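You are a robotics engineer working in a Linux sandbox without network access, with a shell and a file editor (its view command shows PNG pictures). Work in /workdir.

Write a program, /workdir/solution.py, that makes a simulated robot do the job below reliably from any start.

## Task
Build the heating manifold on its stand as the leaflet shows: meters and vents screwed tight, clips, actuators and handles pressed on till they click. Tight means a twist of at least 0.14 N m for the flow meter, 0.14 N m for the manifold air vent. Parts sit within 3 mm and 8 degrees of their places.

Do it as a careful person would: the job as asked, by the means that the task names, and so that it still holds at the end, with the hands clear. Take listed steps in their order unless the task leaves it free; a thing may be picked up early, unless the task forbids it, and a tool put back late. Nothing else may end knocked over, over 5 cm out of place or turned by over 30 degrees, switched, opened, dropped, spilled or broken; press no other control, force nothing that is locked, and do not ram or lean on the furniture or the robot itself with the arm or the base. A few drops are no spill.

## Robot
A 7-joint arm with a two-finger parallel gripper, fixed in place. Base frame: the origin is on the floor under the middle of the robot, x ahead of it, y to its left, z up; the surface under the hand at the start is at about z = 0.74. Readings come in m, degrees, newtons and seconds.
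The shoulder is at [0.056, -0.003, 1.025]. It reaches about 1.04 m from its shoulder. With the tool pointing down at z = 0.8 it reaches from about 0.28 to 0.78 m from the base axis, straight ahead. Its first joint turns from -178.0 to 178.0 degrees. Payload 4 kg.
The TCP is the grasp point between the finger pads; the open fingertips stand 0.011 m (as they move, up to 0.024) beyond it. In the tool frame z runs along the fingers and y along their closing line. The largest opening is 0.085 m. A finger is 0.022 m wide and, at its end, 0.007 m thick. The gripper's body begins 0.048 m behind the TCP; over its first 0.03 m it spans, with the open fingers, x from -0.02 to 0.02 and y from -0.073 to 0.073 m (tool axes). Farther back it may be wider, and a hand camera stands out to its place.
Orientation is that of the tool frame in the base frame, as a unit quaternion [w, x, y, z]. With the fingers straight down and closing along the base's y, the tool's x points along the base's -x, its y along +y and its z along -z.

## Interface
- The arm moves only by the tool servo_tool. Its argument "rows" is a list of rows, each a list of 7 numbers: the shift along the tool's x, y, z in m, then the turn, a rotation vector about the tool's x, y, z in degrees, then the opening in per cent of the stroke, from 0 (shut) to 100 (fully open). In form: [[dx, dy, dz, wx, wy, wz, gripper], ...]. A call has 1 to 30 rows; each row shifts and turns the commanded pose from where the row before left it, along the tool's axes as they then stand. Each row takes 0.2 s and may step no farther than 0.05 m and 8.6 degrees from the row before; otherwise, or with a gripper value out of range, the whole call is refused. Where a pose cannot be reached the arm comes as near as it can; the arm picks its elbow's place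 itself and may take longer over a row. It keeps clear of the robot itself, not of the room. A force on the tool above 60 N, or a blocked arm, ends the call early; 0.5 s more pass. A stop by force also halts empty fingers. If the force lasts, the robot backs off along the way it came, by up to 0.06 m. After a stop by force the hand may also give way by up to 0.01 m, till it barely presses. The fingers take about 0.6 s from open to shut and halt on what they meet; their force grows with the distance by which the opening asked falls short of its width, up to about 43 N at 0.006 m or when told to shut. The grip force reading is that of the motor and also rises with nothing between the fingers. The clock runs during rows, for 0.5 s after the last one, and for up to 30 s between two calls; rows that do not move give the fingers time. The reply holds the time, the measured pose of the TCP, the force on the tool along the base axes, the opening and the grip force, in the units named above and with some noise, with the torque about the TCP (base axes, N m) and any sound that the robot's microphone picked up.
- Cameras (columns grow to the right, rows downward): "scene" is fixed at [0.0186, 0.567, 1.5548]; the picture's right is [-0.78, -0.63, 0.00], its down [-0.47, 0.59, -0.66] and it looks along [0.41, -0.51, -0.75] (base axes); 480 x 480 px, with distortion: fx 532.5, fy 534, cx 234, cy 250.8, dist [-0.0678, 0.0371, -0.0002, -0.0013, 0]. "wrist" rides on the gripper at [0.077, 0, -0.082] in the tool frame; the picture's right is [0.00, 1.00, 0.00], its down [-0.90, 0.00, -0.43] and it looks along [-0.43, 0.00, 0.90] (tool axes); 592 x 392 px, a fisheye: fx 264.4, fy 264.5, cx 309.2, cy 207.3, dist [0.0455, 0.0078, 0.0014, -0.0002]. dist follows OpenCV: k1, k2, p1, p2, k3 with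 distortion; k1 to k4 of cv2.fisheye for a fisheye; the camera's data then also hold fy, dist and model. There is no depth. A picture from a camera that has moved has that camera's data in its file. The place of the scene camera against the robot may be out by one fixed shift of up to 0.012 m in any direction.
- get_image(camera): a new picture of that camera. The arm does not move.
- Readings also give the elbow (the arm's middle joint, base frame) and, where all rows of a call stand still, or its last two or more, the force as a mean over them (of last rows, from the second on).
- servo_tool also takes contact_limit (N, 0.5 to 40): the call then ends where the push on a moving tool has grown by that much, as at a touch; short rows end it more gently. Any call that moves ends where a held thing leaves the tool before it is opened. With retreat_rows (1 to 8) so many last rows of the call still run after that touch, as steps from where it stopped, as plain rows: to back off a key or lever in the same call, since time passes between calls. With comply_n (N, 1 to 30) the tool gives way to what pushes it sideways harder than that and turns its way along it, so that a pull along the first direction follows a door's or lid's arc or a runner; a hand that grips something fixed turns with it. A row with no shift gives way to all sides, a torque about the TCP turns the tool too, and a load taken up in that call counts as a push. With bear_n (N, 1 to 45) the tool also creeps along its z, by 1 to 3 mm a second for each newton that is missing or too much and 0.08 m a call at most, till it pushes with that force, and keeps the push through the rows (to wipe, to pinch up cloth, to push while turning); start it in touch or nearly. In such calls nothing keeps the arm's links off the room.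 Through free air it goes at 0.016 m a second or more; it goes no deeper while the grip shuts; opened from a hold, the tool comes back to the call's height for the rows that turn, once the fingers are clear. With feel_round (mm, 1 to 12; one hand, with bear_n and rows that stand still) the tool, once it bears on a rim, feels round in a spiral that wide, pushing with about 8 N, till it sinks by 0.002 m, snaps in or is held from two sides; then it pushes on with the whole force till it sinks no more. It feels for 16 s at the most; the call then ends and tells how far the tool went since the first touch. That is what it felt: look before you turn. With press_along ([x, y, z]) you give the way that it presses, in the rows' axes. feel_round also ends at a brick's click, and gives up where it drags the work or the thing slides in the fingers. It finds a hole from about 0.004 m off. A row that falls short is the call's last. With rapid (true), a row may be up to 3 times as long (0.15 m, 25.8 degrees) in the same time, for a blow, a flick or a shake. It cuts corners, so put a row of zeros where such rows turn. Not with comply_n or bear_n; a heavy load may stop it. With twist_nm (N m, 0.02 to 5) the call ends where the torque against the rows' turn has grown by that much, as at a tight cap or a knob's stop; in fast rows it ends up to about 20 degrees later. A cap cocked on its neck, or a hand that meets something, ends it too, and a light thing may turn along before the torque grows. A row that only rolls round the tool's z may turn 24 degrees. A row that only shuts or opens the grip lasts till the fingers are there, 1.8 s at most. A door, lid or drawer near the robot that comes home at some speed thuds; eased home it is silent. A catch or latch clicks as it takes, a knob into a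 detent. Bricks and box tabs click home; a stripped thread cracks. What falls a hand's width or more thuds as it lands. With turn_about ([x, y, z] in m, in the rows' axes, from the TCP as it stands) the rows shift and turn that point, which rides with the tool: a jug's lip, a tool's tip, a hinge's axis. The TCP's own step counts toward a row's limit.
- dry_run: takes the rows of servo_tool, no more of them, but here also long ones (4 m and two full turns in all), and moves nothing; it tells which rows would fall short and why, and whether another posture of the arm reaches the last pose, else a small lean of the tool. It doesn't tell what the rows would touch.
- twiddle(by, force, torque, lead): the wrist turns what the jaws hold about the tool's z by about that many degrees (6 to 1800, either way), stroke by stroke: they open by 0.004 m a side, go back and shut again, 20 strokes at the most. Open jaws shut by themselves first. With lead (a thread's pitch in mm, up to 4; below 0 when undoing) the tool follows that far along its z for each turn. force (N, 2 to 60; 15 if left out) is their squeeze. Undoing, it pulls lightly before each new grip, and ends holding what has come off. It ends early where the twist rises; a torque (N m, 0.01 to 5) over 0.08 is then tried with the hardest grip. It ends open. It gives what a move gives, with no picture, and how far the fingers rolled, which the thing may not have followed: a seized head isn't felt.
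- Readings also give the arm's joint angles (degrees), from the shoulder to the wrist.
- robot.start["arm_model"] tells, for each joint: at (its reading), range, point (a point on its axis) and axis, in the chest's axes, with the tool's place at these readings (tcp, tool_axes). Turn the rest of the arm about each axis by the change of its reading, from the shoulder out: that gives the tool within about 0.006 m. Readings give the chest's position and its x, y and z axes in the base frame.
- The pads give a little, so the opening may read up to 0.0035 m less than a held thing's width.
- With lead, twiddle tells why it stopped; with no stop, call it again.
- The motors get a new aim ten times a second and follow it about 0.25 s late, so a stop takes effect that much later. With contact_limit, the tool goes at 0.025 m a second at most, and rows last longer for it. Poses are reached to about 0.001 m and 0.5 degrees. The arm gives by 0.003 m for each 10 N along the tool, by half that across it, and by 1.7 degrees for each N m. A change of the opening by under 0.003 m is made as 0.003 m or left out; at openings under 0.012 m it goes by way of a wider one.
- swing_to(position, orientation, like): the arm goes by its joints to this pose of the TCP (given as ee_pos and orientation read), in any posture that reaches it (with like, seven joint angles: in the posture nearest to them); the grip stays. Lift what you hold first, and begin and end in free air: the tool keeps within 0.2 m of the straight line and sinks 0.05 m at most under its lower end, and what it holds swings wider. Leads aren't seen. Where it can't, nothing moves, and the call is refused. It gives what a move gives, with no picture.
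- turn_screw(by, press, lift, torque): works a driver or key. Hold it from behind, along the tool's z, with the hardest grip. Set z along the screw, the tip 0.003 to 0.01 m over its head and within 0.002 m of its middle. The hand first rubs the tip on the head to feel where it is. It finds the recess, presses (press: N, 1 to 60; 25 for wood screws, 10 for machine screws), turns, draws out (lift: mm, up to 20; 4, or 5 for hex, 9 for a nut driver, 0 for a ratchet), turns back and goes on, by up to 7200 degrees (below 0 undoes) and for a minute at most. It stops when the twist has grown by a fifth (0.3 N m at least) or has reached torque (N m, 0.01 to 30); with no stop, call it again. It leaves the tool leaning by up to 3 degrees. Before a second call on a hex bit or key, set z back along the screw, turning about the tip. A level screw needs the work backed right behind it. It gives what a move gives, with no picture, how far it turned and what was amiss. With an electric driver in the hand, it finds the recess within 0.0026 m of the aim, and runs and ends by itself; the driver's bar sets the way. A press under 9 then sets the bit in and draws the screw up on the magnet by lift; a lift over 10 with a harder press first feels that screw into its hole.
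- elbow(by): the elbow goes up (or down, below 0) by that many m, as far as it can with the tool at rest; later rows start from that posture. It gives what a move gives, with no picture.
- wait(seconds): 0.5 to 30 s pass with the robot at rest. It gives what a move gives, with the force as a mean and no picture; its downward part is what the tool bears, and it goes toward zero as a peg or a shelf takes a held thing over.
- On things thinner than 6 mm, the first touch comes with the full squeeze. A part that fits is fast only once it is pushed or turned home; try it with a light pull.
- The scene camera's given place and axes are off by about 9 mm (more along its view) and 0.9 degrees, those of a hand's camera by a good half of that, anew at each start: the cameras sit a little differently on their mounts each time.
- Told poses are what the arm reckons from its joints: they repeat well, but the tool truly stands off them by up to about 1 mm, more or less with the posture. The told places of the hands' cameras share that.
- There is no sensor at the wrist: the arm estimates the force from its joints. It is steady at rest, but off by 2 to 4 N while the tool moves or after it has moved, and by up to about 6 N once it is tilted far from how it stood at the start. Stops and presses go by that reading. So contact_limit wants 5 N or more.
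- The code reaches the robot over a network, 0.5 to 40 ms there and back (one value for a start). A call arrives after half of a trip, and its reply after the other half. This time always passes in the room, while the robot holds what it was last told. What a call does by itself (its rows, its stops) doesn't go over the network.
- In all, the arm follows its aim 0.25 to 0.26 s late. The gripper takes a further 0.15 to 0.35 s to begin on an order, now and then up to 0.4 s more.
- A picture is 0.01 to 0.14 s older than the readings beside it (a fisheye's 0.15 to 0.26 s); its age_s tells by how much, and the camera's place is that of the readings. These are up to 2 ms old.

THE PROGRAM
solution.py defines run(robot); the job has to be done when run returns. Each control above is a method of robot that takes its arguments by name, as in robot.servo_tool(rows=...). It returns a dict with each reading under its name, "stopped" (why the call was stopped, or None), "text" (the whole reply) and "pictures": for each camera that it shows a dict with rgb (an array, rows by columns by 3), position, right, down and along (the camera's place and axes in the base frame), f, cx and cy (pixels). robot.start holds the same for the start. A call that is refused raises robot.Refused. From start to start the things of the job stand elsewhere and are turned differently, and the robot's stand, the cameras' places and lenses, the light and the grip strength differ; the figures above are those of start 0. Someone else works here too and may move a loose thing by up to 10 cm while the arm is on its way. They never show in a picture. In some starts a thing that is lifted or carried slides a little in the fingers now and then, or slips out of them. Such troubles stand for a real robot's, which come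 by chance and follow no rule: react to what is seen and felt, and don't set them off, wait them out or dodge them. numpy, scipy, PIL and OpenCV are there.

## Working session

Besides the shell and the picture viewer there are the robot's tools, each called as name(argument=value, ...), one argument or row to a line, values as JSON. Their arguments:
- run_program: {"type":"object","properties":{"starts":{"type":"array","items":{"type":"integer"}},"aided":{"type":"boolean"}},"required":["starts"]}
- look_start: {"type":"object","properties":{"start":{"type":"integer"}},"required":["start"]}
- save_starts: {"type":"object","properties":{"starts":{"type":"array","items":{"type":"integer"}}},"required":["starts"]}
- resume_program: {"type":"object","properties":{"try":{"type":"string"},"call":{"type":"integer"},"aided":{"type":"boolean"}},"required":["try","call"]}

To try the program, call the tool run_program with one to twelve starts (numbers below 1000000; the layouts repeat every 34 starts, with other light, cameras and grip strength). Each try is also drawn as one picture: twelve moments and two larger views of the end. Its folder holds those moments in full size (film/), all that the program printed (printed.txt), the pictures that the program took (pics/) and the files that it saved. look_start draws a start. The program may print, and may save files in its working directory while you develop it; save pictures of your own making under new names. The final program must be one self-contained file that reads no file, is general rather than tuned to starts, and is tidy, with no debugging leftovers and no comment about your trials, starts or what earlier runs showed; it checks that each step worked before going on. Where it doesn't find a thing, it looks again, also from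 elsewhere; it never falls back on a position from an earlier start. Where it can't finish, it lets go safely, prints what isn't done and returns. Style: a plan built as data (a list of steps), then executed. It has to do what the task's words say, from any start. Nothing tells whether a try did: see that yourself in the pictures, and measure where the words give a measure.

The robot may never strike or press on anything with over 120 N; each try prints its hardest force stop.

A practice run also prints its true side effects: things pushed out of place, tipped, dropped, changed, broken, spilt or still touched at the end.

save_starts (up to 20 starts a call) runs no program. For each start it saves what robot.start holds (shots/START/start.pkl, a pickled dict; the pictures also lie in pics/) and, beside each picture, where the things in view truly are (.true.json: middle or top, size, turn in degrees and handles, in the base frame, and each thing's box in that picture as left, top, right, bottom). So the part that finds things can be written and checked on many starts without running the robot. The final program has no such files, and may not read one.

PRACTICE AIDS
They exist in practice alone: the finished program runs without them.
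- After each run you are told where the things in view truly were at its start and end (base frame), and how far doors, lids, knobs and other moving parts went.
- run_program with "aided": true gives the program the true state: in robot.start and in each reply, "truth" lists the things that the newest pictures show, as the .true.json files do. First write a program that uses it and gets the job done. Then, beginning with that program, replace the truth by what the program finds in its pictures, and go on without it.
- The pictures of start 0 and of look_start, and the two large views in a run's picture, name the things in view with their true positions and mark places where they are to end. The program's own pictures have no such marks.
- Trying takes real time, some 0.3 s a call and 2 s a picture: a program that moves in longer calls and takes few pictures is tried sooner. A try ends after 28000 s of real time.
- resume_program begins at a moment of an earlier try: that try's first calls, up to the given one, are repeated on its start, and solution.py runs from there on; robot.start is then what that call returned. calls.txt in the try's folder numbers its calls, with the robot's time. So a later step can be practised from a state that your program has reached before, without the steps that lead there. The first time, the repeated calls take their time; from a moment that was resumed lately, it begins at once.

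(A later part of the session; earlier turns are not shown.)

run_program(
  starts=[3,8,10,11,12,13,14,15,16],
  aided=true,
)

```text
start 3: the program ran to its end; ended at 93 s after 65 calls; force stops 0; side effects: none; picture: runs/034_start3/film.png
truly, at the start (base frame, m): flow bar middle [0.335, 0.142, 0.782], turned -90.0 degrees; return bar middle [0.335, -0.238, 0.782], turned -90.0 degrees; red lock ring middle [0.535, 0.243, 0.747], turned -87.0 degrees; red lock ring middle [0.395, 0.444, 0.747], turned -52.0 degrees; red lock ring middle [0.273, 0.042, 0.747], turned -9.0 degrees; saddle clip middle [0.348, 0.358, 0.748], turned -46.0 degrees; saddle clip middle [0.553, 0.4, 0.748], turned -95.0 degrees; saddle clip middle [0.466, -0.422, 0.748], turned -103.0 degrees; saddle clip middle [0.258, -0.172, 0.748], turned -162.0 degrees; flow meter middle [0.66, 0.13, 0.751], turned -3.0 degrees; valve actuator middle [0.62, -0.363, 0.76], turned -2.0 degrees; flow meter middle [0.675, 0.062, 0.751], turned -81.0 degrees; valve actuator middle [0.688, 0.001, 0.76], turned -82.0 degrees; flow meter middle [0.489, 0.149, 0.751], turned 124.0 degrees; valve actuator middle [0.586, -0.248, 0.76], turned 1.0 degrees; manifold air vent middle [0.723, 0.214, 0.754], turned 65.0 degrees
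truly, at the end (base frame, m): flow bar middle [0.335, 0.142, 0.782], turned -90.0 degrees; return bar middle [0.335, -0.238, 0.782], turned -90.0 degrees; red lock ring middle [0.535, 0.243, 0.747], turned -87.0 degrees; red lock ring middle [0.395, 0.444, 0.747], turned -52.0 degrees; red lock ring middle [0.273, 0.042, 0.747], turned -9.0 degrees; saddle clip middle [0.348, 0.358, 0.748], turned -46.0 degrees; saddle clip middle [0.553, 0.4, 0.748], turned -95.0 degrees; saddle clip middle [0.466, -0.422, 0.748], turned -103.0 degrees; saddle clip middle [0.258, -0.172, 0.748], turned -162.0 degrees; flow meter middle [0.66, 0.13, 0.751], turned -3.0 degrees; valve actuator middle [0.62, -0.363, 0.76], turned -2.0 degrees; flow meter middle [0.675, 0.062, 0.751], turned -81.0 degrees; valve actuator middle [0.688, 0.001, 0.76], turned -82.0 degrees; flow meter middle [0.489, 0.149, 0.751], turned 124.0 degrees; valve actuator middle [0.586, -0.248, 0.76], turned 1.0 degrees; manifold air vent middle [0.723, 0.214, 0.754], turned 65.0 degrees
[]

start 8: the program ran to its end; ended at 144 s after 78 calls; force stops 0; side effects: none; picture: runs/034_start8/film.png
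truly, at the start (base frame, m): flow bar middle [0.435, 0.292, 0.782], turned -90.0 degrees; return bar middle [0.435, -0.088, 0.782], turned -90.0 degrees; red lock ring middle [0.432, 0.101, 0.747], turned 4.0 degrees; red lock ring middle [0.498, 0.194, 0.747], turned 41.0 degrees; red lock ring middle [0.676, 0.237, 0.747], turned -63.0 degrees; saddle clip middle [0.777, 0.386, 0.748], turned 6.0 degrees; saddle clip middle [0.526, 0.393, 0.748], turned 99.0 degrees; saddle clip middle [0.543, -0.056, 0.748], turned 5.0 degrees; saddle clip middle [0.509, 0.116, 0.748], turned -15.0 degrees; flow meter middle [0.566, 0.287, 0.751], turned -121.0 degrees; valve actuator middle [0.876, -0.225, 0.76], turned -35.0 degrees; flow meter middle [0.718, 0.174, 0.755], turned -52.0 degrees; valve actuator middle [0.646, -0.322, 0.76], turned 163.0 degrees; flow meter middle [0.74, 0.482, 0.751], turned -97.0 degrees; valve actuator middle [0.72, -0.201, 0.76], turned 17.0 degrees; manifold air vent middle [0.661, 0.571, 0.754], turned -4.0 degrees
truly, at the end (base frame, m): flow bar middle [0.435, 0.292, 0.782], turned -90.0 degrees; return bar middle [0.435, -0.088, 0.782], turned -90.0 degrees; red lock ring middle [0.432, 0.101, 0.747], turned 4.0 degrees; red lock ring middle [0.498, 0.194, 0.747], turned 41.0 degrees; red lock ring middle [0.676, 0.237, 0.747], turned -63.0 degrees; saddle clip middle [0.777, 0.386, 0.748], turned 6.0 degrees; saddle clip middle [0.526, 0.393, 0.748], turned 99.0 degrees; saddle clip middle [0.543, -0.056, 0.748], turned 5.0 degrees; saddle clip middle [0.509, 0.116, 0.748], turned -15.0 degrees; flow meter middle [0.566, 0.287, 0.751], turned -121.0 degrees; flow meter middle [0.718, 0.174, 0.755], turned -52.0 degrees; valve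 actuator middle [0.646, -0.322, 0.76], turned 163.0 degrees; flow meter middle [0.74, 0.482, 0.751], turned -97.0 degrees; valve actuator middle [0.72, -0.201, 0.76], turned 17.0 degrees; manifold air vent middle [0.661, 0.571, 0.754], turned -4.0 degrees; manifold air vent middle [0.493, 0.504, 0.754], turned 123.0 degrees
[]

start 10: the program ran to its end; ended at 99 s after 65 calls; force stops 0; side effects: none; picture: runs/034_start10/film.png
truly, at the start (base frame, m): flow bar middle [0.385, 0.292, 0.782], turned -90.0 degrees; return bar middle [0.385, -0.088, 0.782], turned -90.0 degrees; red lock ring middle [0.706, 0.432, 0.747], turned -143.0 degrees; red lock ring middle [0.558, 0.256, 0.747], turned -164.0 degrees; red lock ring middle [0.421, 0.478, 0.747], turned 175.0 degrees; saddle clip middle [0.364, 0.096, 0.748], turned 173.0 degrees; saddle clip middle [0.681, 0.072, 0.748], turned 171.0 degrees; saddle clip middle [0.629, -0.215, 0.748], turned 179.0 degrees; saddle clip middle [0.71, -0.126, 0.748], turned -51.0 degrees; flow meter middle [0.565, 0.388, 0.751], turned 113.0 degrees; valve actuator middle [0.46, 0.031, 0.76], turned 160.0 degrees; flow meter middle [0.689, 0.352, 0.751], turned 44.0 degrees; valve actuator middle [0.509, -0.221, 0.76], turned 57.0 degrees; flow meter middle [0.47, 0.278, 0.751], turned -16.0 degrees; valve actuator middle [0.686, -0.023, 0.76], turned -14.0 degrees; manifold air vent middle [0.48, 0.441, 0.754], turned -152.0 degrees
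truly, at the end (base frame, m): flow bar middle [0.385, 0.292, 0.782], turned -90.0 degrees; return bar middle [0.385, -0.088, 0.782], turned -90.0 degrees; red lock ring middle [0.706, 0.432, 0.747], turned -143.0 degrees; red lock ring middle [0.558, 0.256, 0.747], turned -164.0 degrees; red lock ring middle [0.421, 0.478, 0.747], turned 175.0 degrees; saddle clip middle [0.364, 0.096, 0.748], turned 173.0 degrees; saddle clip middle [0.681, 0.072, 0.748], turned 171.0 degrees; saddle clip middle [0.629, -0.215, 0.748], turned 179.0 degrees; saddle clip middle [0.71, -0.126, 0.748], turned -51.0 degrees; flow meter middle [0.565, 0.388, 0.751], turned 113.0 degrees; valve actuator middle [0.46, 0.031, 0.76], turned 160.0 degrees; flow meter middle [0.689, 0.352, 0.751], turned 44.0 degrees; valve actuator middle [0.509, -0.221, 0.76], turned 57.0 degrees; flow meter middle [0.47, 0.278, 0.751], turned -16.0 degrees; valve actuator middle [0.686, -0.023, 0.76], turned -14.0 degrees; manifold air vent middle [0.48, 0.441, 0.754], turned -152.0 degrees
[]

start 11: the program ran to its end; ended at 133 s after 69 calls; force stops 0; side effects: none; picture: runs/034_start11/film.png
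truly, at the start (base frame, m): flow bar middle [0.335, 0.042, 0.782], turned -90.0 degrees; return bar middle [0.41, -0.191, 0.782], turned 174.0 degrees; red lock ring middle [0.512, 0.347, 0.747], turned -96.0 degrees; red lock ring middle [0.39, 0.307, 0.747], turned -117.0 degrees; red lock ring middle [0.808, 0.127, 0.747], turned 28.0 degrees; saddle clip middle [0.403, -0.116, 0.748], turned -130.0 degrees; saddle clip middle [0.438, 0.059, 0.748], turned 44.0 degrees; saddle clip middle [0.279, -0.114, 0.748], turned 5.0 degrees; saddle clip middle [0.36, -0.558, 0.748], turned 2.0 degrees; flow meter middle [0.518, 0.015, 0.751], turned -70.0 degrees; valve actuator middle [0.656, -0.077, 0.76], turned 74.0 degrees; flow meter middle [0.399, -0.031, 0.751], turned 54.0 degrees; valve actuator middle [0.597, -0.3, 0.76], turned 1.0 degrees; flow meter middle [0.681, 0.095, 0.751], turned 109.0 degrees; valve actuator middle [0.401, -0.477, 0.76], turned 45.0 degrees; manifold air vent middle [0.542, 0.264, 0.754], turned -152.0 degrees
truly, at the end (base frame, m): flow bar middle [0.335, 0.042, 0.782], turned -90.0 degrees; return bar middle [0.41, -0.191, 0.782], turned 174.0 degrees; red lock ring middle [0.512, 0.347, 0.747], turned -96.0 degrees; red lock ring middle [0.39, 0.307, 0.747], turned -117.0 degrees; red lock ring middle [0.808, 0.127, 0.747], turned 28.0 degrees; saddle clip middle [0.403, -0.116, 0.748], turned -130.0 degrees; saddle clip middle [0.438, 0.059, 0.748], turned 44.0 degrees; saddle clip middle [0.279, -0.114, 0.748], turned 5.0 degrees; saddle clip middle [0.36, -0.558, 0.748], turned 2.0 degrees; flow meter middle [0.518, 0.015, 0.751], turned -70.0 degrees; valve actuator middle [0.656, -0.077, 0.76], turned 74.0 degrees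; flow meter middle [0.399, -0.031, 0.751], turned 54.0 degrees; valve actuator middle [0.597, -0.3, 0.76], turned 1.0 degrees; flow meter middle [0.681, 0.095, 0.751], turned 109.0 degrees; valve actuator middle [0.401, -0.477, 0.76], turned 45.0 degrees; manifold air vent middle [0.542, 0.264, 0.754], turned -152.0 degrees
[]

start 12: the program ran to its end; ended at 125 s after 70 calls; force stops 0; side effects: none; picture: runs/034_start12/film.png
truly, at the start (base frame, m): flow bar middle [0.101, 0.443, 0.782], turned -45.0 degrees; return bar middle [0.463, 0.154, 0.776], turned -58.0 degrees; red lock ring middle [0.145, 0.53, 0.747], turned -150.0 degrees; red lock ring middle [0.171, 0.676, 0.747], turned -141.0 degrees; red lock ring middle [0.247, 0.531, 0.747], turned -178.0 degrees; saddle clip middle [-0.016, 0.661, 0.748], turned 173.0 degrees; saddle clip middle [0.346, 0.651, 0.748], turned -164.0 degrees; saddle clip middle [0.402, 0.574, 0.748], turned 6.0 degrees; saddle clip middle [0.817, 0.261, 0.748], turned 56.0 degrees; flow meter middle [0.164, 0.744, 0.751], turned -41.0 degrees; valve actuator middle [0.566, 0.431, 0.76], turned 16.0 degrees; flow meter middle [0.057, 0.726, 0.751], turned 8.0 degrees; valve actuator middle [0.719, 0.08, 0.76], turned -170.0 degrees; flow meter middle [0.277, 0.726, 0.751], turned -178.0 degrees; valve actuator middle [0.488, 0.334, 0.76], turned 155.0 degrees; manifold air vent middle [0.243, 0.3, 0.754], turned 139.0 degrees
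truly, at the end (base frame, m): flow bar middle [0.101, 0.443, 0.782], turned -45.0 degrees; return bar middle [0.463, 0.154, 0.776], turned -58.0 degrees; red lock ring middle [0.145, 0.53, 0.747], turned -150.0 degrees; red lock ring middle [0.171, 0.676, 0.747], turned -141.0 degrees; red lock ring middle [0.247, 0.531, 0.747], turned -178.0 degrees; saddle clip middle [-0.016, 0.661, 0.748], turned 173.0 degrees; saddle clip middle [0.346, 0.651, 0.748], turned -164.0 degrees; saddle clip middle [0.402, 0.574, 0.748], turned 6.0 degrees; saddle clip middle [0.817, 0.261, 0.748], turned 56.0 degrees; flow meter middle [0.164, 0.744, 0.751], turned -41.0 degrees; valve actuator middle [0.566, 0.431, 0.76], turned 16.0 degrees; flow meter middle [0.057, 0.726, 0.751], turned 8.0 degrees; valve actuator middle [0.719, 0.08, 0.76], turned -170.0 degrees; flow meter middle [0.277, 0.726, 0.751], turned -178.0 degrees; valve actuator middle [0.488, 0.334, 0.76], turned 155.0 degrees; manifold air vent middle [0.243, 0.3, 0.754], turned 139.0 degrees
[]

start 13: the program ran to its end; ended at 86 s after 65 calls; force stops 0; side effects: none; picture: runs/034_start13/film.png
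truly, at the start (base frame, m): flow bar middle [0.285, 0.242, 0.782], turned -90.0 degrees; return bar middle [0.285, -0.138, 0.782], turned -90.0 degrees; red lock ring middle [0.488, 0.204, 0.747], turned -133.0 degrees; red lock ring middle [0.64, 0.136, 0.747], turned 166.0 degrees; red lock ring middle [0.656, 0.27, 0.747], turned 170.0 degrees; saddle clip middle [0.363, 0.061, 0.748], turned 11.0 degrees; saddle clip middle [0.376, 0.322, 0.748], turned -87.0 degrees; saddle clip middle [0.394, -0.139, 0.748], turned -155.0 degrees; saddle clip middle [0.528, -0.229, 0.748], turned 26.0 degrees; flow meter middle [0.617, 0.212, 0.751], turned -82.0 degrees; valve actuator middle [0.477, -0.149, 0.76], turned -113.0 degrees; flow meter middle [0.607, 0.07, 0.751], turned -174.0 degrees; valve actuator middle [0.582, -0.348, 0.76], turned -49.0 degrees; flow meter middle [0.371, 0.252, 0.751], turned 124.0 degrees; valve actuator middle [0.577, -0.117, 0.76], turned -98.0 degrees; manifold air vent middle [0.35, 0.14, 0.754], turned 6.0 degrees
truly, at the end (base frame, m): flow bar middle [0.285, 0.242, 0.782], turned -90.0 degrees; return bar middle [0.285, -0.138, 0.782], turned -90.0 degrees; red lock ring middle [0.488, 0.204, 0.747], turned -133.0 degrees; red lock ring middle [0.64, 0.136, 0.747], turned 166.0 degrees; red lock ring middle [0.656, 0.27, 0.747], turned 170.0 degrees; saddle clip middle [0.363, 0.061, 0.748], turned 11.0 degrees; saddle clip middle [0.376, 0.322, 0.748], turned -87.0 degrees; saddle clip middle [0.394, -0.139, 0.748], turned -155.0 degrees; saddle clip middle [0.528, -0.229, 0.748], turned 26.0 degrees; flow meter middle [0.617, 0.212, 0.751], turned -82.0 degrees; valve actuator middle [0.477, -0.149, 0.76], turned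 -113.0 degrees; flow meter middle [0.607, 0.07, 0.751], turned -174.0 degrees; valve actuator middle [0.582, -0.348, 0.76], turned -49.0 degrees; flow meter middle [0.371, 0.252, 0.751], turned 124.0 degrees; valve actuator middle [0.577, -0.117, 0.76], turned -98.0 degrees; manifold air vent middle [0.35, 0.14, 0.754], turned 6.0 degrees
[]

start 14: the program ran to its end; ended at 127 s after 71 calls; force stops 0; side effects: none; picture: runs/034_start14/film.png
truly, at the start (base frame, m): flow bar middle [0.335, 0.192, 0.782], turned -90.0 degrees; return bar middle [0.335, -0.188, 0.782], turned -90.0 degrees; red lock ring middle [0.526, 0.202, 0.747], turned 89.0 degrees; red lock ring middle [0.412, 0.312, 0.747], turned -39.0 degrees; red lock ring middle [0.681, 0.22, 0.747], turned -50.0 degrees; saddle clip middle [0.645, 0.098, 0.748], turned -131.0 degrees; saddle clip middle [0.701, 0.285, 0.748], turned 99.0 degrees; saddle clip middle [0.502, -0.257, 0.748], turned 174.0 degrees; saddle clip middle [0.425, -0.44, 0.748], turned -147.0 degrees; flow meter middle [0.548, 0.409, 0.751], turned 122.0 degrees; valve actuator middle [0.676, -0.062, 0.76], turned -121.0 degrees; flow meter middle [0.283, 0.265, 0.751], turned 159.0 degrees; valve actuator middle [0.621, -0.159, 0.76], turned -51.0 degrees; flow meter middle [0.484, 0.309, 0.751], turned 123.0 degrees; valve actuator middle [0.651, -0.406, 0.76], turned -77.0 degrees; manifold air vent middle [0.786, 0.296, 0.754], turned 70.0 degrees
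truly, at the end (base frame, m): flow bar middle [0.335, 0.192, 0.782], turned -90.0 degrees; return bar middle [0.335, -0.188, 0.782], turned -90.0 degrees; red lock ring middle [0.526, 0.202, 0.747], turned 89.0 degrees; red lock ring middle [0.412, 0.312, 0.747], turned -39.0 degrees; red lock ring middle [0.681, 0.22, 0.747], turned -50.0 degrees; saddle clip middle [0.645, 0.098, 0.748], turned -131.0 degrees; saddle clip middle [0.701, 0.285, 0.748], turned 99.0 degrees; saddle clip middle [0.502, -0.257, 0.748], turned 174.0 degrees; saddle clip middle [0.425, -0.44, 0.748], turned -147.0 degrees; flow meter middle [0.548, 0.409, 0.751], turned 122.0 degrees; flow meter middle [0.283, 0.265, 0.751], turned 159.0 degrees; valve actuator middle [0.621, -0.159, 0.76], turned -51.0 degrees; flow meter middle [0.484, 0.309, 0.751], turned 123.0 degrees; valve actuator middle [0.651, -0.406, 0.76], turned -77.0 degrees; manifold air vent middle [0.786, 0.296, 0.754], turned 70.0 degrees; red butterfly handle middle [0.458, -0.332, 0.748], turned -130.0 degrees
[]

start 15: the program ran to its end; ended at 139 s after 77 calls; force stops 0; side effects: none; picture: runs/034_start15/film.png
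truly, at the start (base frame, m): flow bar middle [0.285, 0.492, 0.782], turned -90.0 degrees; return bar middle [0.529, -0.004, 0.776], turned -8.0 degrees; red lock ring middle [0.649, 0.422, 0.747], turned 75.0 degrees; red lock ring middle [0.603, 0.663, 0.747], turned -103.0 degrees; red lock ring middle [0.342, 0.599, 0.747], turned -59.0 degrees; saddle clip middle [0.644, 0.271, 0.748], turned 79.0 degrees; saddle clip middle [0.241, 0.618, 0.748], turned -2.0 degrees; saddle clip middle [0.466, -0.1, 0.748], turned 47.0 degrees; saddle clip middle [0.54, -0.139, 0.748], turned 164.0 degrees; flow meter middle [0.507, 0.783, 0.751], turned 149.0 degrees; valve actuator middle [0.523, 0.084, 0.76], turned 2.0 degrees; flow meter middle [0.331, 0.706, 0.751], turned 179.0 degrees; valve actuator middle [0.594, 0.35, 0.76], turned 170.0 degrees; flow meter middle [0.576, 0.47, 0.751], turned -159.0 degrees; valve actuator middle [0.444, -0.203, 0.76], turned 81.0 degrees; manifold air vent middle [0.463, 0.528, 0.754], turned 158.0 degrees
truly, at the end (base frame, m): flow bar middle [0.285, 0.492, 0.782], turned -90.0 degrees; return bar middle [0.529, -0.004, 0.776], turned -8.0 degrees; red lock ring middle [0.649, 0.422, 0.747], turned 75.0 degrees; red lock ring middle [0.603, 0.663, 0.747], turned -103.0 degrees; red lock ring middle [0.342, 0.599, 0.747], turned -59.0 degrees; saddle clip middle [0.644, 0.271, 0.748], turned 79.0 degrees; saddle clip middle [0.241, 0.618, 0.748], turned -2.0 degrees; saddle clip middle [0.466, -0.1, 0.748], turned 47.0 degrees; saddle clip middle [0.54, -0.139, 0.748], turned 164.0 degrees; flow meter middle [0.507, 0.783, 0.751], turned 149.0 degrees; valve actuator middle [0.523, 0.084, 0.76], turned 2.0 degrees; flow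 meter middle [0.331, 0.706, 0.751], turned 179.0 degrees; valve actuator middle [0.594, 0.35, 0.76], turned 170.0 degrees; flow meter middle [0.576, 0.47, 0.751], turned -159.0 degrees; valve actuator middle [0.444, -0.203, 0.76], turned 81.0 degrees; manifold air vent middle [0.463, 0.528, 0.754], turned 158.0 degrees
[]

start 16: the program ran to its end; ended at 134 s after 73 calls; force stops 0; side effects: none; picture: runs/034_start16/film.png
truly, at the start (base frame, m): flow bar middle [0.335, 0.292, 0.782], turned -90.0 degrees; return bar middle [0.405, -0.256, 0.776], turned 85.0 degrees; red lock ring middle [0.718, 0.366, 0.747], turned 94.0 degrees; red lock ring middle [0.682, 0.3, 0.747], turned -107.0 degrees; red lock ring middle [0.41, 0.19, 0.747], turned -164.0 degrees; saddle clip middle [0.434, 0.353, 0.748], turned 165.0 degrees; saddle clip middle [0.668, 0.191, 0.748], turned 156.0 degrees; saddle clip middle [0.515, -0.273, 0.748], turned 153.0 degrees; saddle clip middle [0.669, -0.024, 0.748], turned -122.0 degrees; flow meter middle [0.523, 0.327, 0.751], turned 81.0 degrees; valve actuator middle [0.412, -0.049, 0.76], turned -85.0 degrees; flow meter middle [0.54, 0.466, 0.751], turned 116.0 degrees; valve actuator middle [0.628, -0.184, 0.76], turned -164.0 degrees; flow meter middle [0.431, 0.099, 0.754], turned 13.0 degrees; valve actuator middle [0.542, -0.44, 0.76], turned 4.0 degrees; manifold air vent middle [0.695, 0.547, 0.754], turned 60.0 degrees
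truly, at the end (base frame, m): flow bar middle [0.335, 0.292, 0.782], turned -90.0 degrees; return bar middle [0.405, -0.256, 0.776], turned 85.0 degrees; red lock ring middle [0.718, 0.366, 0.747], turned 94.0 degrees; red lock ring middle [0.682, 0.3, 0.747], turned -107.0 degrees; red lock ring middle [0.41, 0.19, 0.747], turned -164.0 degrees; saddle clip middle [0.434, 0.353, 0.748], turned 165.0 degrees; saddle clip middle [0.515, -0.273, 0.748], turned 153.0 degrees; saddle clip middle [0.669, -0.024, 0.748], turned -122.0 degrees; flow meter middle [0.523, 0.327, 0.751], turned 81.0 degrees; valve actuator middle [0.412, -0.049, 0.76], turned -85.0 degrees; flow meter middle [0.54, 0.466, 0.751], turned 116.0 degrees; valve actuator middle [0.628, -0.184, 0.76], turned -164.0 degrees; flow meter middle [0.431, 0.099, 0.754], turned 13.0 degrees; valve actuator middle [0.542, -0.44, 0.76], turned 4.0 degrees; manifold air vent middle [0.695, 0.547, 0.754], turned 60.0 degrees; red butterfly handle middle [0.639, 0.044, 0.748], turned -145.0 degrees
[]
```

run_program(
  starts=[17,18,19,20,21,22,23,24,25],
  aided=true,
)

```text
start 17: the program ran to its end; ended at 124 s after 68 calls; force stops 0; side effects: none; picture: runs/035_start17/film.png
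truly, at the start (base frame, m): flow bar middle [0.385, 0.092, 0.782], turned -90.0 degrees; return bar middle [0.342, -0.398, 0.776], turned 88.0 degrees; red lock ring middle [0.395, -0.135, 0.747], turned 133.0 degrees; red lock ring middle [0.793, 0.166, 0.747], turned -168.0 degrees; red lock ring middle [0.705, -0.102, 0.747], turned -81.0 degrees; saddle clip middle [0.711, 0.018, 0.748], turned -158.0 degrees; saddle clip middle [0.457, 0.192, 0.748], turned -120.0 degrees; saddle clip middle [0.608, -0.515, 0.748], turned 152.0 degrees; saddle clip middle [0.576, -0.299, 0.748], turned -62.0 degrees; flow meter middle [0.663, 0.268, 0.751], turned 23.0 degrees; valve actuator middle [0.521, -0.418, 0.76], turned 76.0 degrees; flow meter middle [0.443, -0.057, 0.751], turned 41.0 degrees; valve actuator middle [0.718, -0.193, 0.76], turned -26.0 degrees; flow meter middle [0.56, 0.102, 0.751], turned -100.0 degrees; valve actuator middle [0.489, -0.494, 0.76], turned -59.0 degrees; manifold air vent middle [0.469, 0.307, 0.754], turned -169.0 degrees
truly, at the end (base frame, m): flow bar middle [0.385, 0.092, 0.782], turned -90.0 degrees; return bar middle [0.342, -0.398, 0.776], turned 88.0 degrees; red lock ring middle [0.395, -0.135, 0.747], turned 133.0 degrees; red lock ring middle [0.793, 0.166, 0.747], turned -168.0 degrees; saddle clip middle [0.711, 0.018, 0.748], turned -158.0 degrees; saddle clip middle [0.457, 0.192, 0.748], turned -120.0 degrees; saddle clip middle [0.608, -0.515, 0.748], turned 152.0 degrees; saddle clip middle [0.576, -0.299, 0.748], turned -62.0 degrees; flow meter middle [0.663, 0.268, 0.751], turned 23.0 degrees; valve actuator middle [0.521, -0.418, 0.76], turned 76.0 degrees; flow meter middle [0.443, -0.057, 0.751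], turned 41.0 degrees; valve actuator middle [0.718, -0.193, 0.76], turned -26.0 degrees; valve actuator middle [0.489, -0.494, 0.76], turned -59.0 degrees; manifold air vent middle [0.469, 0.307, 0.754], turned -169.0 degrees; red butterfly handle middle [0.756, -0.458, 0.748], turned -157.0 degrees; manifold air vent middle [0.582, 0.291, 0.754], turned 95.0 degrees
[]

start 18: the program ran to its end; ended at 150 s after 85 calls; force stops 0; side effects: none; picture: runs/035_start18/film.png
truly, at the start (base frame, m): flow bar middle [0.335, 0.192, 0.782], turned -90.0 degrees; return bar middle [0.335, -0.188, 0.782], turned -90.0 degrees; red lock ring middle [0.41, 0.421, 0.747], turned 64.0 degrees; red lock ring middle [0.523, 0.186, 0.747], turned -78.0 degrees; red lock ring middle [0.454, 0.22, 0.747], turned 151.0 degrees; saddle clip middle [0.409, -0.079, 0.748], turned -16.0 degrees; saddle clip middle [0.687, 0.325, 0.748], turned 128.0 degrees; saddle clip middle [0.556, -0.344, 0.748], turned -119.0 degrees; saddle clip middle [0.448, -0.158, 0.748], turned 56.0 degrees; flow meter middle [0.669, -0.052, 0.751], turned -37.0 degrees; valve actuator middle [0.529, -0.16, 0.76], turned 130.0 degrees; flow meter middle [0.634, 0.252, 0.751], turned 160.0 degrees; valve actuator middle [0.45, -0.437, 0.76], turned -17.0 degrees; flow meter middle [0.597, 0.362, 0.751], turned 88.0 degrees; valve actuator middle [0.603, -0.253, 0.76], turned 145.0 degrees; manifold air vent middle [0.663, 0.136, 0.754], turned -130.0 degrees
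truly, at the end (base frame, m): flow bar middle [0.335, 0.192, 0.782], turned -90.0 degrees; return bar middle [0.335, -0.188, 0.782], turned -90.0 degrees; red lock ring middle [0.41, 0.421, 0.747], turned 64.0 degrees; red lock ring middle [0.523, 0.186, 0.747], turned -78.0 degrees; red lock ring middle [0.454, 0.22, 0.747], turned 151.0 degrees; saddle clip middle [0.409, -0.079, 0.748], turned -16.0 degrees; saddle clip middle [0.687, 0.325, 0.748], turned 128.0 degrees; saddle clip middle [0.556, -0.344, 0.748], turned -119.0 degrees; saddle clip middle [0.448, -0.158, 0.748], turned 56.0 degrees; flow meter middle [0.669, -0.052, 0.751], turned -37.0 degrees; valve actuator middle [0.529, -0.16, 0.76], turned 130.0 degrees; flow meter middle [0.634, 0.252, 0.751], turned 160.0 degrees; valve actuator middle [0.45, -0.437, 0.76], turned -17.0 degrees; flow meter middle [0.597, 0.362, 0.751], turned 88.0 degrees; valve actuator middle [0.603, -0.253, 0.76], turned 145.0 degrees; manifold air vent middle [0.663, 0.136, 0.754], turned -130.0 degrees
[]

start 19: the program ran to its end; ended at 130 s after 71 calls; force stops 0; side effects: none; picture: runs/035_start19/film.png
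truly, at the start (base frame, m): flow bar middle [0.335, 0.192, 0.782], turned -90.0 degrees; return bar middle [0.335, -0.188, 0.782], turned -90.0 degrees; red lock ring middle [0.552, 0.439, 0.747], turned -123.0 degrees; red lock ring middle [0.474, 0.278, 0.747], turned 169.0 degrees; red lock ring middle [0.65, 0.046, 0.747], turned -21.0 degrees; saddle clip middle [0.656, -0.1, 0.748], turned -101.0 degrees; saddle clip middle [0.666, 0.169, 0.748], turned 117.0 degrees; saddle clip middle [0.401, -0.002, 0.748], turned -82.0 degrees; saddle clip middle [0.566, -0.286, 0.748], turned -72.0 degrees; flow meter middle [0.644, 0.316, 0.751], turned 0.0 degrees; valve actuator middle [0.678, -0.206, 0.76], turned 113.0 degrees; flow meter middle [0.377, 0.431, 0.751], turned 55.0 degrees; valve actuator middle [0.464, -0.168, 0.76], turned -34.0 degrees; flow meter middle [0.558, -0.146, 0.754], turned -151.0 degrees; valve actuator middle [0.425, -0.346, 0.76], turned 70.0 degrees; manifold air vent middle [0.622, 0.404, 0.754], turned 59.0 degrees
truly, at the end (base frame, m): flow bar middle [0.335, 0.192, 0.782], turned -90.0 degrees; return bar middle [0.335, -0.188, 0.782], turned -90.0 degrees; red lock ring middle [0.552, 0.439, 0.747], turned -123.0 degrees; red lock ring middle [0.474, 0.278, 0.747], turned 169.0 degrees; red lock ring middle [0.65, 0.046, 0.747], turned -21.0 degrees; saddle clip middle [0.656, -0.1, 0.748], turned -101.0 degrees; saddle clip middle [0.666, 0.169, 0.748], turned 117.0 degrees; saddle clip middle [0.401, -0.002, 0.748], turned -82.0 degrees; saddle clip middle [0.566, -0.286, 0.748], turned -72.0 degrees; flow meter middle [0.644, 0.316, 0.751], turned 0.0 degrees; valve actuator middle [0.678, -0.206, 0.76], turned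 113.0 degrees; flow meter middle [0.377, 0.431, 0.751], turned 55.0 degrees; valve actuator middle [0.464, -0.168, 0.76], turned -34.0 degrees; flow meter middle [0.558, -0.146, 0.754], turned -151.0 degrees; valve actuator middle [0.425, -0.346, 0.76], turned 70.0 degrees; manifold air vent middle [0.622, 0.404, 0.754], turned 59.0 degrees
[]

start 20: the program ran to its end; ended at 131 s after 71 calls; force stops 0; side effects: none; picture: runs/035_start20/film.png
truly, at the start (base frame, m): flow bar middle [0.172, 0.372, 0.782], turned -45.0 degrees; return bar middle [0.441, 0.104, 0.782], turned -45.0 degrees; red lock ring middle [0.185, 0.608, 0.747], turned -122.0 degrees; red lock ring middle [0.328, 0.492, 0.747], turned 95.0 degrees; red lock ring middle [0.375, 0.268, 0.747], turned -52.0 degrees; saddle clip middle [0.421, 0.221, 0.748], turned -97.0 degrees; saddle clip middle [0.499, 0.552, 0.748], turned 135.0 degrees; saddle clip middle [0.68, 0.266, 0.748], turned 59.0 degrees; saddle clip middle [0.524, 0.452, 0.748], turned -143.0 degrees; flow meter middle [0.18, 0.49, 0.751], turned 110.0 degrees; valve actuator middle [0.67, 0.07, 0.76], turned 79.0 degrees; flow meter middle [0.053, 0.552, 0.751], turned 18.0 degrees; valve actuator middle [0.453, 0.006, 0.76], turned -48.0 degrees; flow meter middle [0.413, 0.531, 0.751], turned -110.0 degrees; valve actuator middle [0.785, 0.134, 0.76], turned 142.0 degrees; manifold air vent middle [0.305, 0.679, 0.754], turned 60.0 degrees
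truly, at the end (base frame, m): flow bar middle [0.172, 0.372, 0.782], turned -45.0 degrees; return bar middle [0.441, 0.104, 0.782], turned -45.0 degrees; red lock ring middle [0.185, 0.608, 0.747], turned -122.0 degrees; red lock ring middle [0.328, 0.492, 0.747], turned 95.0 degrees; red lock ring middle [0.375, 0.268, 0.747], turned -52.0 degrees; saddle clip middle [0.421, 0.221, 0.748], turned -97.0 degrees; saddle clip middle [0.499, 0.552, 0.748], turned 135.0 degrees; saddle clip middle [0.68, 0.266, 0.748], turned 59.0 degrees; saddle clip middle [0.524, 0.452, 0.748], turned -143.0 degrees; flow meter middle [0.18, 0.49, 0.751], turned 110.0 degrees; valve actuator middle [0.67, 0.07, 0.76], turned 79.0 degrees; flow meter middle [0.053, 0.552, 0.751], turned 18.0 degrees; valve actuator middle [0.453, 0.006, 0.76], turned -48.0 degrees; flow meter middle [0.413, 0.531, 0.751], turned -110.0 degrees; valve actuator middle [0.785, 0.134, 0.76], turned 142.0 degrees; manifold air vent middle [0.305, 0.679, 0.754], turned 60.0 degrees
[]

start 21: the program ran to its end; ended at 167 s after 81 calls; force stops 0; side effects: none; picture: runs/035_start21/film.png
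truly, at the start (base frame, m): flow bar middle [0.208, 0.408, 0.782], turned -45.0 degrees; return bar middle [0.476, 0.139, 0.782], turned -45.0 degrees; red lock ring middle [0.318, 0.586, 0.747], turned 26.0 degrees; red lock ring middle [0.245, 0.64, 0.747], turned -15.0 degrees; red lock ring middle [0.338, 0.405, 0.747], turned -92.0 degrees; saddle clip middle [0.167, 0.545, 0.748], turned -76.0 degrees; saddle clip middle [0.625, 0.459, 0.748], turned 19.0 degrees; saddle clip middle [0.401, 0.121, 0.748], turned -115.0 degrees; saddle clip middle [0.64, 0.342, 0.748], turned 44.0 degrees; flow meter middle [0.273, 0.774, 0.751], turned -79.0 degrees; valve actuator middle [0.348, 0.192, 0.76], turned -45.0 degrees; flow meter middle [0.46, 0.624, 0.751], turned 142.0 degrees; valve actuator middle [0.683, 0.099, 0.76], turned -61.0 degrees; flow meter middle [0.242, 0.278, 0.751], turned 95.0 degrees; valve actuator middle [0.809, 0.189, 0.76], turned -16.0 degrees; manifold air vent middle [0.061, 0.559, 0.754], turned 150.0 degrees
truly, at the end (base frame, m): flow bar middle [0.208, 0.408, 0.782], turned -45.0 degrees; return bar middle [0.476, 0.139, 0.782], turned -45.0 degrees; red lock ring middle [0.318, 0.586, 0.747], turned 26.0 degrees; red lock ring middle [0.245, 0.64, 0.747], turned -15.0 degrees; red lock ring middle [0.338, 0.405, 0.747], turned -92.0 degrees; saddle clip middle [0.167, 0.545, 0.748], turned -76.0 degrees; saddle clip middle [0.625, 0.459, 0.748], turned 19.0 degrees; saddle clip middle [0.401, 0.121, 0.748], turned -115.0 degrees; saddle clip middle [0.64, 0.342, 0.748], turned 44.0 degrees; flow meter middle [0.273, 0.774, 0.751], turned -79.0 degrees; valve actuator middle [0.348, 0.192, 0.76], turned -45.0 degrees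; flow meter middle [0.46, 0.624, 0.751], turned 142.0 degrees; valve actuator middle [0.683, 0.099, 0.76], turned -61.0 degrees; flow meter middle [0.242, 0.278, 0.751], turned 95.0 degrees; valve actuator middle [0.809, 0.189, 0.76], turned -16.0 degrees; manifold air vent middle [0.061, 0.559, 0.754], turned 150.0 degrees
[]

start 22: the program ran to its end; ended at 131 s after 75 calls; force stops 0; side effects: none; picture: runs/035_start22/film.png
truly, at the start (base frame, m): flow bar middle [0.291, 0.234, 0.776], turned -89.0 degrees; return bar middle [0.335, -0.188, 0.782], turned -90.0 degrees; red lock ring middle [0.7, 0.283, 0.747], turned -168.0 degrees; red lock ring middle [0.359, 0.056, 0.747], turned 159.0 degrees; red lock ring middle [0.398, 0.402, 0.747], turned 5.0 degrees; saddle clip middle [0.527, 0.374, 0.748], turned -57.0 degrees; saddle clip middle [0.64, 0.011, 0.748], turned -126.0 degrees; saddle clip middle [0.417, -0.13, 0.748], turned -139.0 degrees; saddle clip middle [0.545, -0.223, 0.748], turned -156.0 degrees; flow meter middle [0.507, 0.2, 0.751], turned -38.0 degrees; valve actuator middle [0.638, 0.083, 0.76], turned -83.0 degrees; flow meter middle [0.461, 0.285, 0.751], turned -87.0 degrees; valve actuator middle [0.624, -0.328, 0.76], turned -22.0 degrees; flow meter middle [0.384, 0.154, 0.751], turned 154.0 degrees; valve actuator middle [0.576, -0.467, 0.76], turned -98.0 degrees; manifold air vent middle [0.552, 0.473, 0.754], turned 105.0 degrees
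truly, at the end (base frame, m): flow bar middle [0.291, 0.234, 0.776], turned -89.0 degrees; return bar middle [0.335, -0.188, 0.782], turned -90.0 degrees; red lock ring middle [0.7, 0.283, 0.747], turned -168.0 degrees; red lock ring middle [0.359, 0.056, 0.747], turned 159.0 degrees; red lock ring middle [0.398, 0.402, 0.747], turned 5.0 degrees; saddle clip middle [0.527, 0.374, 0.748], turned -57.0 degrees; saddle clip middle [0.64, 0.011, 0.748], turned -126.0 degrees; saddle clip middle [0.417, -0.13, 0.748], turned -139.0 degrees; saddle clip middle [0.545, -0.223, 0.748], turned -156.0 degrees; flow meter middle [0.507, 0.2, 0.751], turned -38.0 degrees; valve actuator middle [0.638, 0.083, 0.76], turned -83.0 degrees; flow meter middle [0.461, 0.285, 0.751], turned -87.0 degrees; valve actuator middle [0.624, -0.328, 0.76], turned -22.0 degrees; flow meter middle [0.384, 0.154, 0.751], turned 154.0 degrees; valve actuator middle [0.576, -0.467, 0.76], turned -98.0 degrees; manifold air vent middle [0.552, 0.473, 0.754], turned 105.0 degrees
[]

start 23: the program ran to its end; ended at 125 s after 71 calls; force stops 0; side effects: none; picture: runs/035_start23/film.png
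truly, at the start (base frame, m): flow bar middle [0.335, 0.192, 0.782], turned -90.0 degrees; return bar middle [0.335, -0.188, 0.782], turned -90.0 degrees; red lock ring middle [0.401, 0.387, 0.747], turned -166.0 degrees; red lock ring middle [0.418, 0.201, 0.747], turned -59.0 degrees; red lock ring middle [0.694, 0.163, 0.747], turned 36.0 degrees; saddle clip middle [0.283, 0.133, 0.748], turned 17.0 degrees; saddle clip middle [0.522, 0.449, 0.748], turned 117.0 degrees; saddle clip middle [0.59, -0.423, 0.748], turned -23.0 degrees; saddle clip middle [0.474, -0.16, 0.748], turned 96.0 degrees; flow meter middle [0.506, 0.165, 0.751], turned 78.0 degrees; valve actuator middle [0.412, -0.089, 0.76], turned -77.0 degrees; flow meter middle [0.341, 0.423, 0.751], turned 160.0 degrees; valve actuator middle [0.331, -0.454, 0.76], turned -160.0 degrees; flow meter middle [0.464, 0.345, 0.776], turned -57.0 degrees; valve actuator middle [0.664, -0.132, 0.76], turned -169.0 degrees; manifold air vent middle [0.512, 0.367, 0.754], turned 105.0 degrees
truly, at the end (base frame, m): flow bar middle [0.335, 0.192, 0.782], turned -90.0 degrees; return bar middle [0.335, -0.188, 0.782], turned -90.0 degrees; red lock ring middle [0.401, 0.387, 0.747], turned -166.0 degrees; red lock ring middle [0.418, 0.201, 0.747], turned -59.0 degrees; red lock ring middle [0.694, 0.163, 0.747], turned 36.0 degrees; saddle clip middle [0.283, 0.133, 0.748], turned 17.0 degrees; saddle clip middle [0.522, 0.449, 0.748], turned 117.0 degrees; saddle clip middle [0.59, -0.423, 0.748], turned -23.0 degrees; saddle clip middle [0.474, -0.16, 0.748], turned 96.0 degrees; valve actuator middle [0.412, -0.089, 0.76], turned -77.0 degrees; flow meter middle [0.341, 0.423, 0.751], turned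 160.0 degrees; valve actuator middle [0.331, -0.454, 0.76], turned -160.0 degrees; valve actuator middle [0.664, -0.132, 0.76], turned -169.0 degrees; manifold air vent middle [0.512, 0.367, 0.754], turned 105.0 degrees; blue butterfly handle middle [0.56, -0.204, 0.748], turned 158.0 degrees
['flow meter']

start 24: the program ran to its end; ended at 128 s after 70 calls; force stops 0; side effects: none; picture: runs/035_start24/film.png
truly, at the start (base frame, m): flow bar middle [0.208, 0.337, 0.782], turned -45.0 degrees; return bar middle [0.476, 0.068, 0.782], turned -45.0 degrees; red lock ring middle [0.065, 0.389, 0.747], turned 163.0 degrees; red lock ring middle [0.44, 0.577, 0.747], turned 116.0 degrees; red lock ring middle [0.351, 0.706, 0.747], turned -106.0 degrees; saddle clip middle [0.589, 0.416, 0.748], turned -140.0 degrees; saddle clip middle [0.345, 0.206, 0.748], turned -51.0 degrees; saddle clip middle [0.653, 0.118, 0.748], turned 97.0 degrees; saddle clip middle [0.563, 0.078, 0.748], turned -107.0 degrees; flow meter middle [0.364, 0.41, 0.754], turned -4.0 degrees; valve actuator middle [0.617, -0.095, 0.76], turned 34.0 degrees; flow meter middle [0.339, 0.333, 0.754], turned -167.0 degrees; valve actuator middle [0.88, 0.002, 0.76], turned 87.0 degrees; flow meter middle [0.064, 0.518, 0.751], turned 163.0 degrees; valve actuator middle [0.576, 0.205, 0.76], turned -109.0 degrees; manifold air vent middle [0.027, 0.585, 0.754], turned 99.0 degrees
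truly, at the end (base frame, m): flow bar middle [0.208, 0.337, 0.782], turned -45.0 degrees; return bar middle [0.476, 0.068, 0.782], turned -45.0 degrees; red lock ring middle [0.065, 0.389, 0.747], turned 163.0 degrees; red lock ring middle [0.44, 0.577, 0.747], turned 116.0 degrees; red lock ring middle [0.351, 0.706, 0.747], turned -106.0 degrees; saddle clip middle [0.589, 0.416, 0.748], turned -140.0 degrees; saddle clip middle [0.345, 0.206, 0.748], turned -51.0 degrees; saddle clip middle [0.653, 0.118, 0.748], turned 97.0 degrees; saddle clip middle [0.563, 0.078, 0.748], turned -107.0 degrees; flow meter middle [0.364, 0.41, 0.754], turned -4.0 degrees; valve actuator middle [0.617, -0.095, 0.76], turned 34.0 degrees; flow meter middle [0.339, 0.333, 0.754], turned -167.0 degrees; valve actuator middle [0.88, 0.002, 0.76], turned 87.0 degrees; flow meter middle [0.064, 0.518, 0.751], turned 163.0 degrees; valve actuator middle [0.576, 0.205, 0.76], turned -109.0 degrees; manifold air vent middle [0.027, 0.585, 0.754], turned 99.0 degrees
[]

start 25: the program ran to its end; ended at 122 s after 68 calls; force stops 0; side effects: none; picture: runs/035_start25/film.png
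truly, at the start (base frame, m): flow bar middle [0.276, 0.222, 0.776], turned -93.0 degrees; return bar middle [0.335, -0.188, 0.782], turned -90.0 degrees; red lock ring middle [0.431, 0.178, 0.747], turned 113.0 degrees; red lock ring middle [0.561, 0.437, 0.747], turned 139.0 degrees; red lock ring middle [0.33, 0.033, 0.747], turned -141.0 degrees; saddle clip middle [0.648, 0.037, 0.748], turned 103.0 degrees; saddle clip middle [0.669, 0.333, 0.748], turned 98.0 degrees; saddle clip middle [0.637, -0.096, 0.748], turned 120.0 degrees; saddle clip middle [0.339, -0.518, 0.748], turned 95.0 degrees; flow meter middle [0.502, 0.234, 0.751], turned -169.0 degrees; valve actuator middle [0.757, -0.382, 0.76], turned 95.0 degrees; flow meter middle [0.527, 0.365, 0.751], turned -178.0 degrees; valve actuator middle [0.549, -0.183, 0.76], turned -158.0 degrees; flow meter middle [0.393, 0.014, 0.751], turned 29.0 degrees; valve actuator middle [0.662, -0.21, 0.76], turned 104.0 degrees; manifold air vent middle [0.404, 0.3, 0.754], turned 117.0 degrees
truly, at the end (base frame, m): flow bar middle [0.276, 0.222, 0.776], turned -93.0 degrees; return bar middle [0.335, -0.188, 0.782], turned -90.0 degrees; red lock ring middle [0.431, 0.178, 0.747], turned 113.0 degrees; red lock ring middle [0.561, 0.437, 0.747], turned 139.0 degrees; red lock ring middle [0.33, 0.033, 0.747], turned -141.0 degrees; saddle clip middle [0.648, 0.037, 0.748], turned 103.0 degrees; saddle clip middle [0.669, 0.333, 0.748], turned 98.0 degrees; saddle clip middle [0.637, -0.096, 0.748], turned 120.0 degrees; saddle clip middle [0.339, -0.518, 0.748], turned 95.0 degrees; flow meter middle [0.502, 0.234, 0.751], turned -169.0 degrees; valve actuator middle [0.757, -0.382, 0.76], turned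 95.0 degrees; flow meter middle [0.527, 0.365, 0.751], turned -178.0 degrees; valve actuator middle [0.549, -0.183, 0.76], turned -158.0 degrees; flow meter middle [0.393, 0.014, 0.751], turned 29.0 degrees; valve actuator middle [0.662, -0.21, 0.76], turned 104.0 degrees; manifold air vent middle [0.404, 0.3, 0.754], turned 117.0 degrees
[]
```

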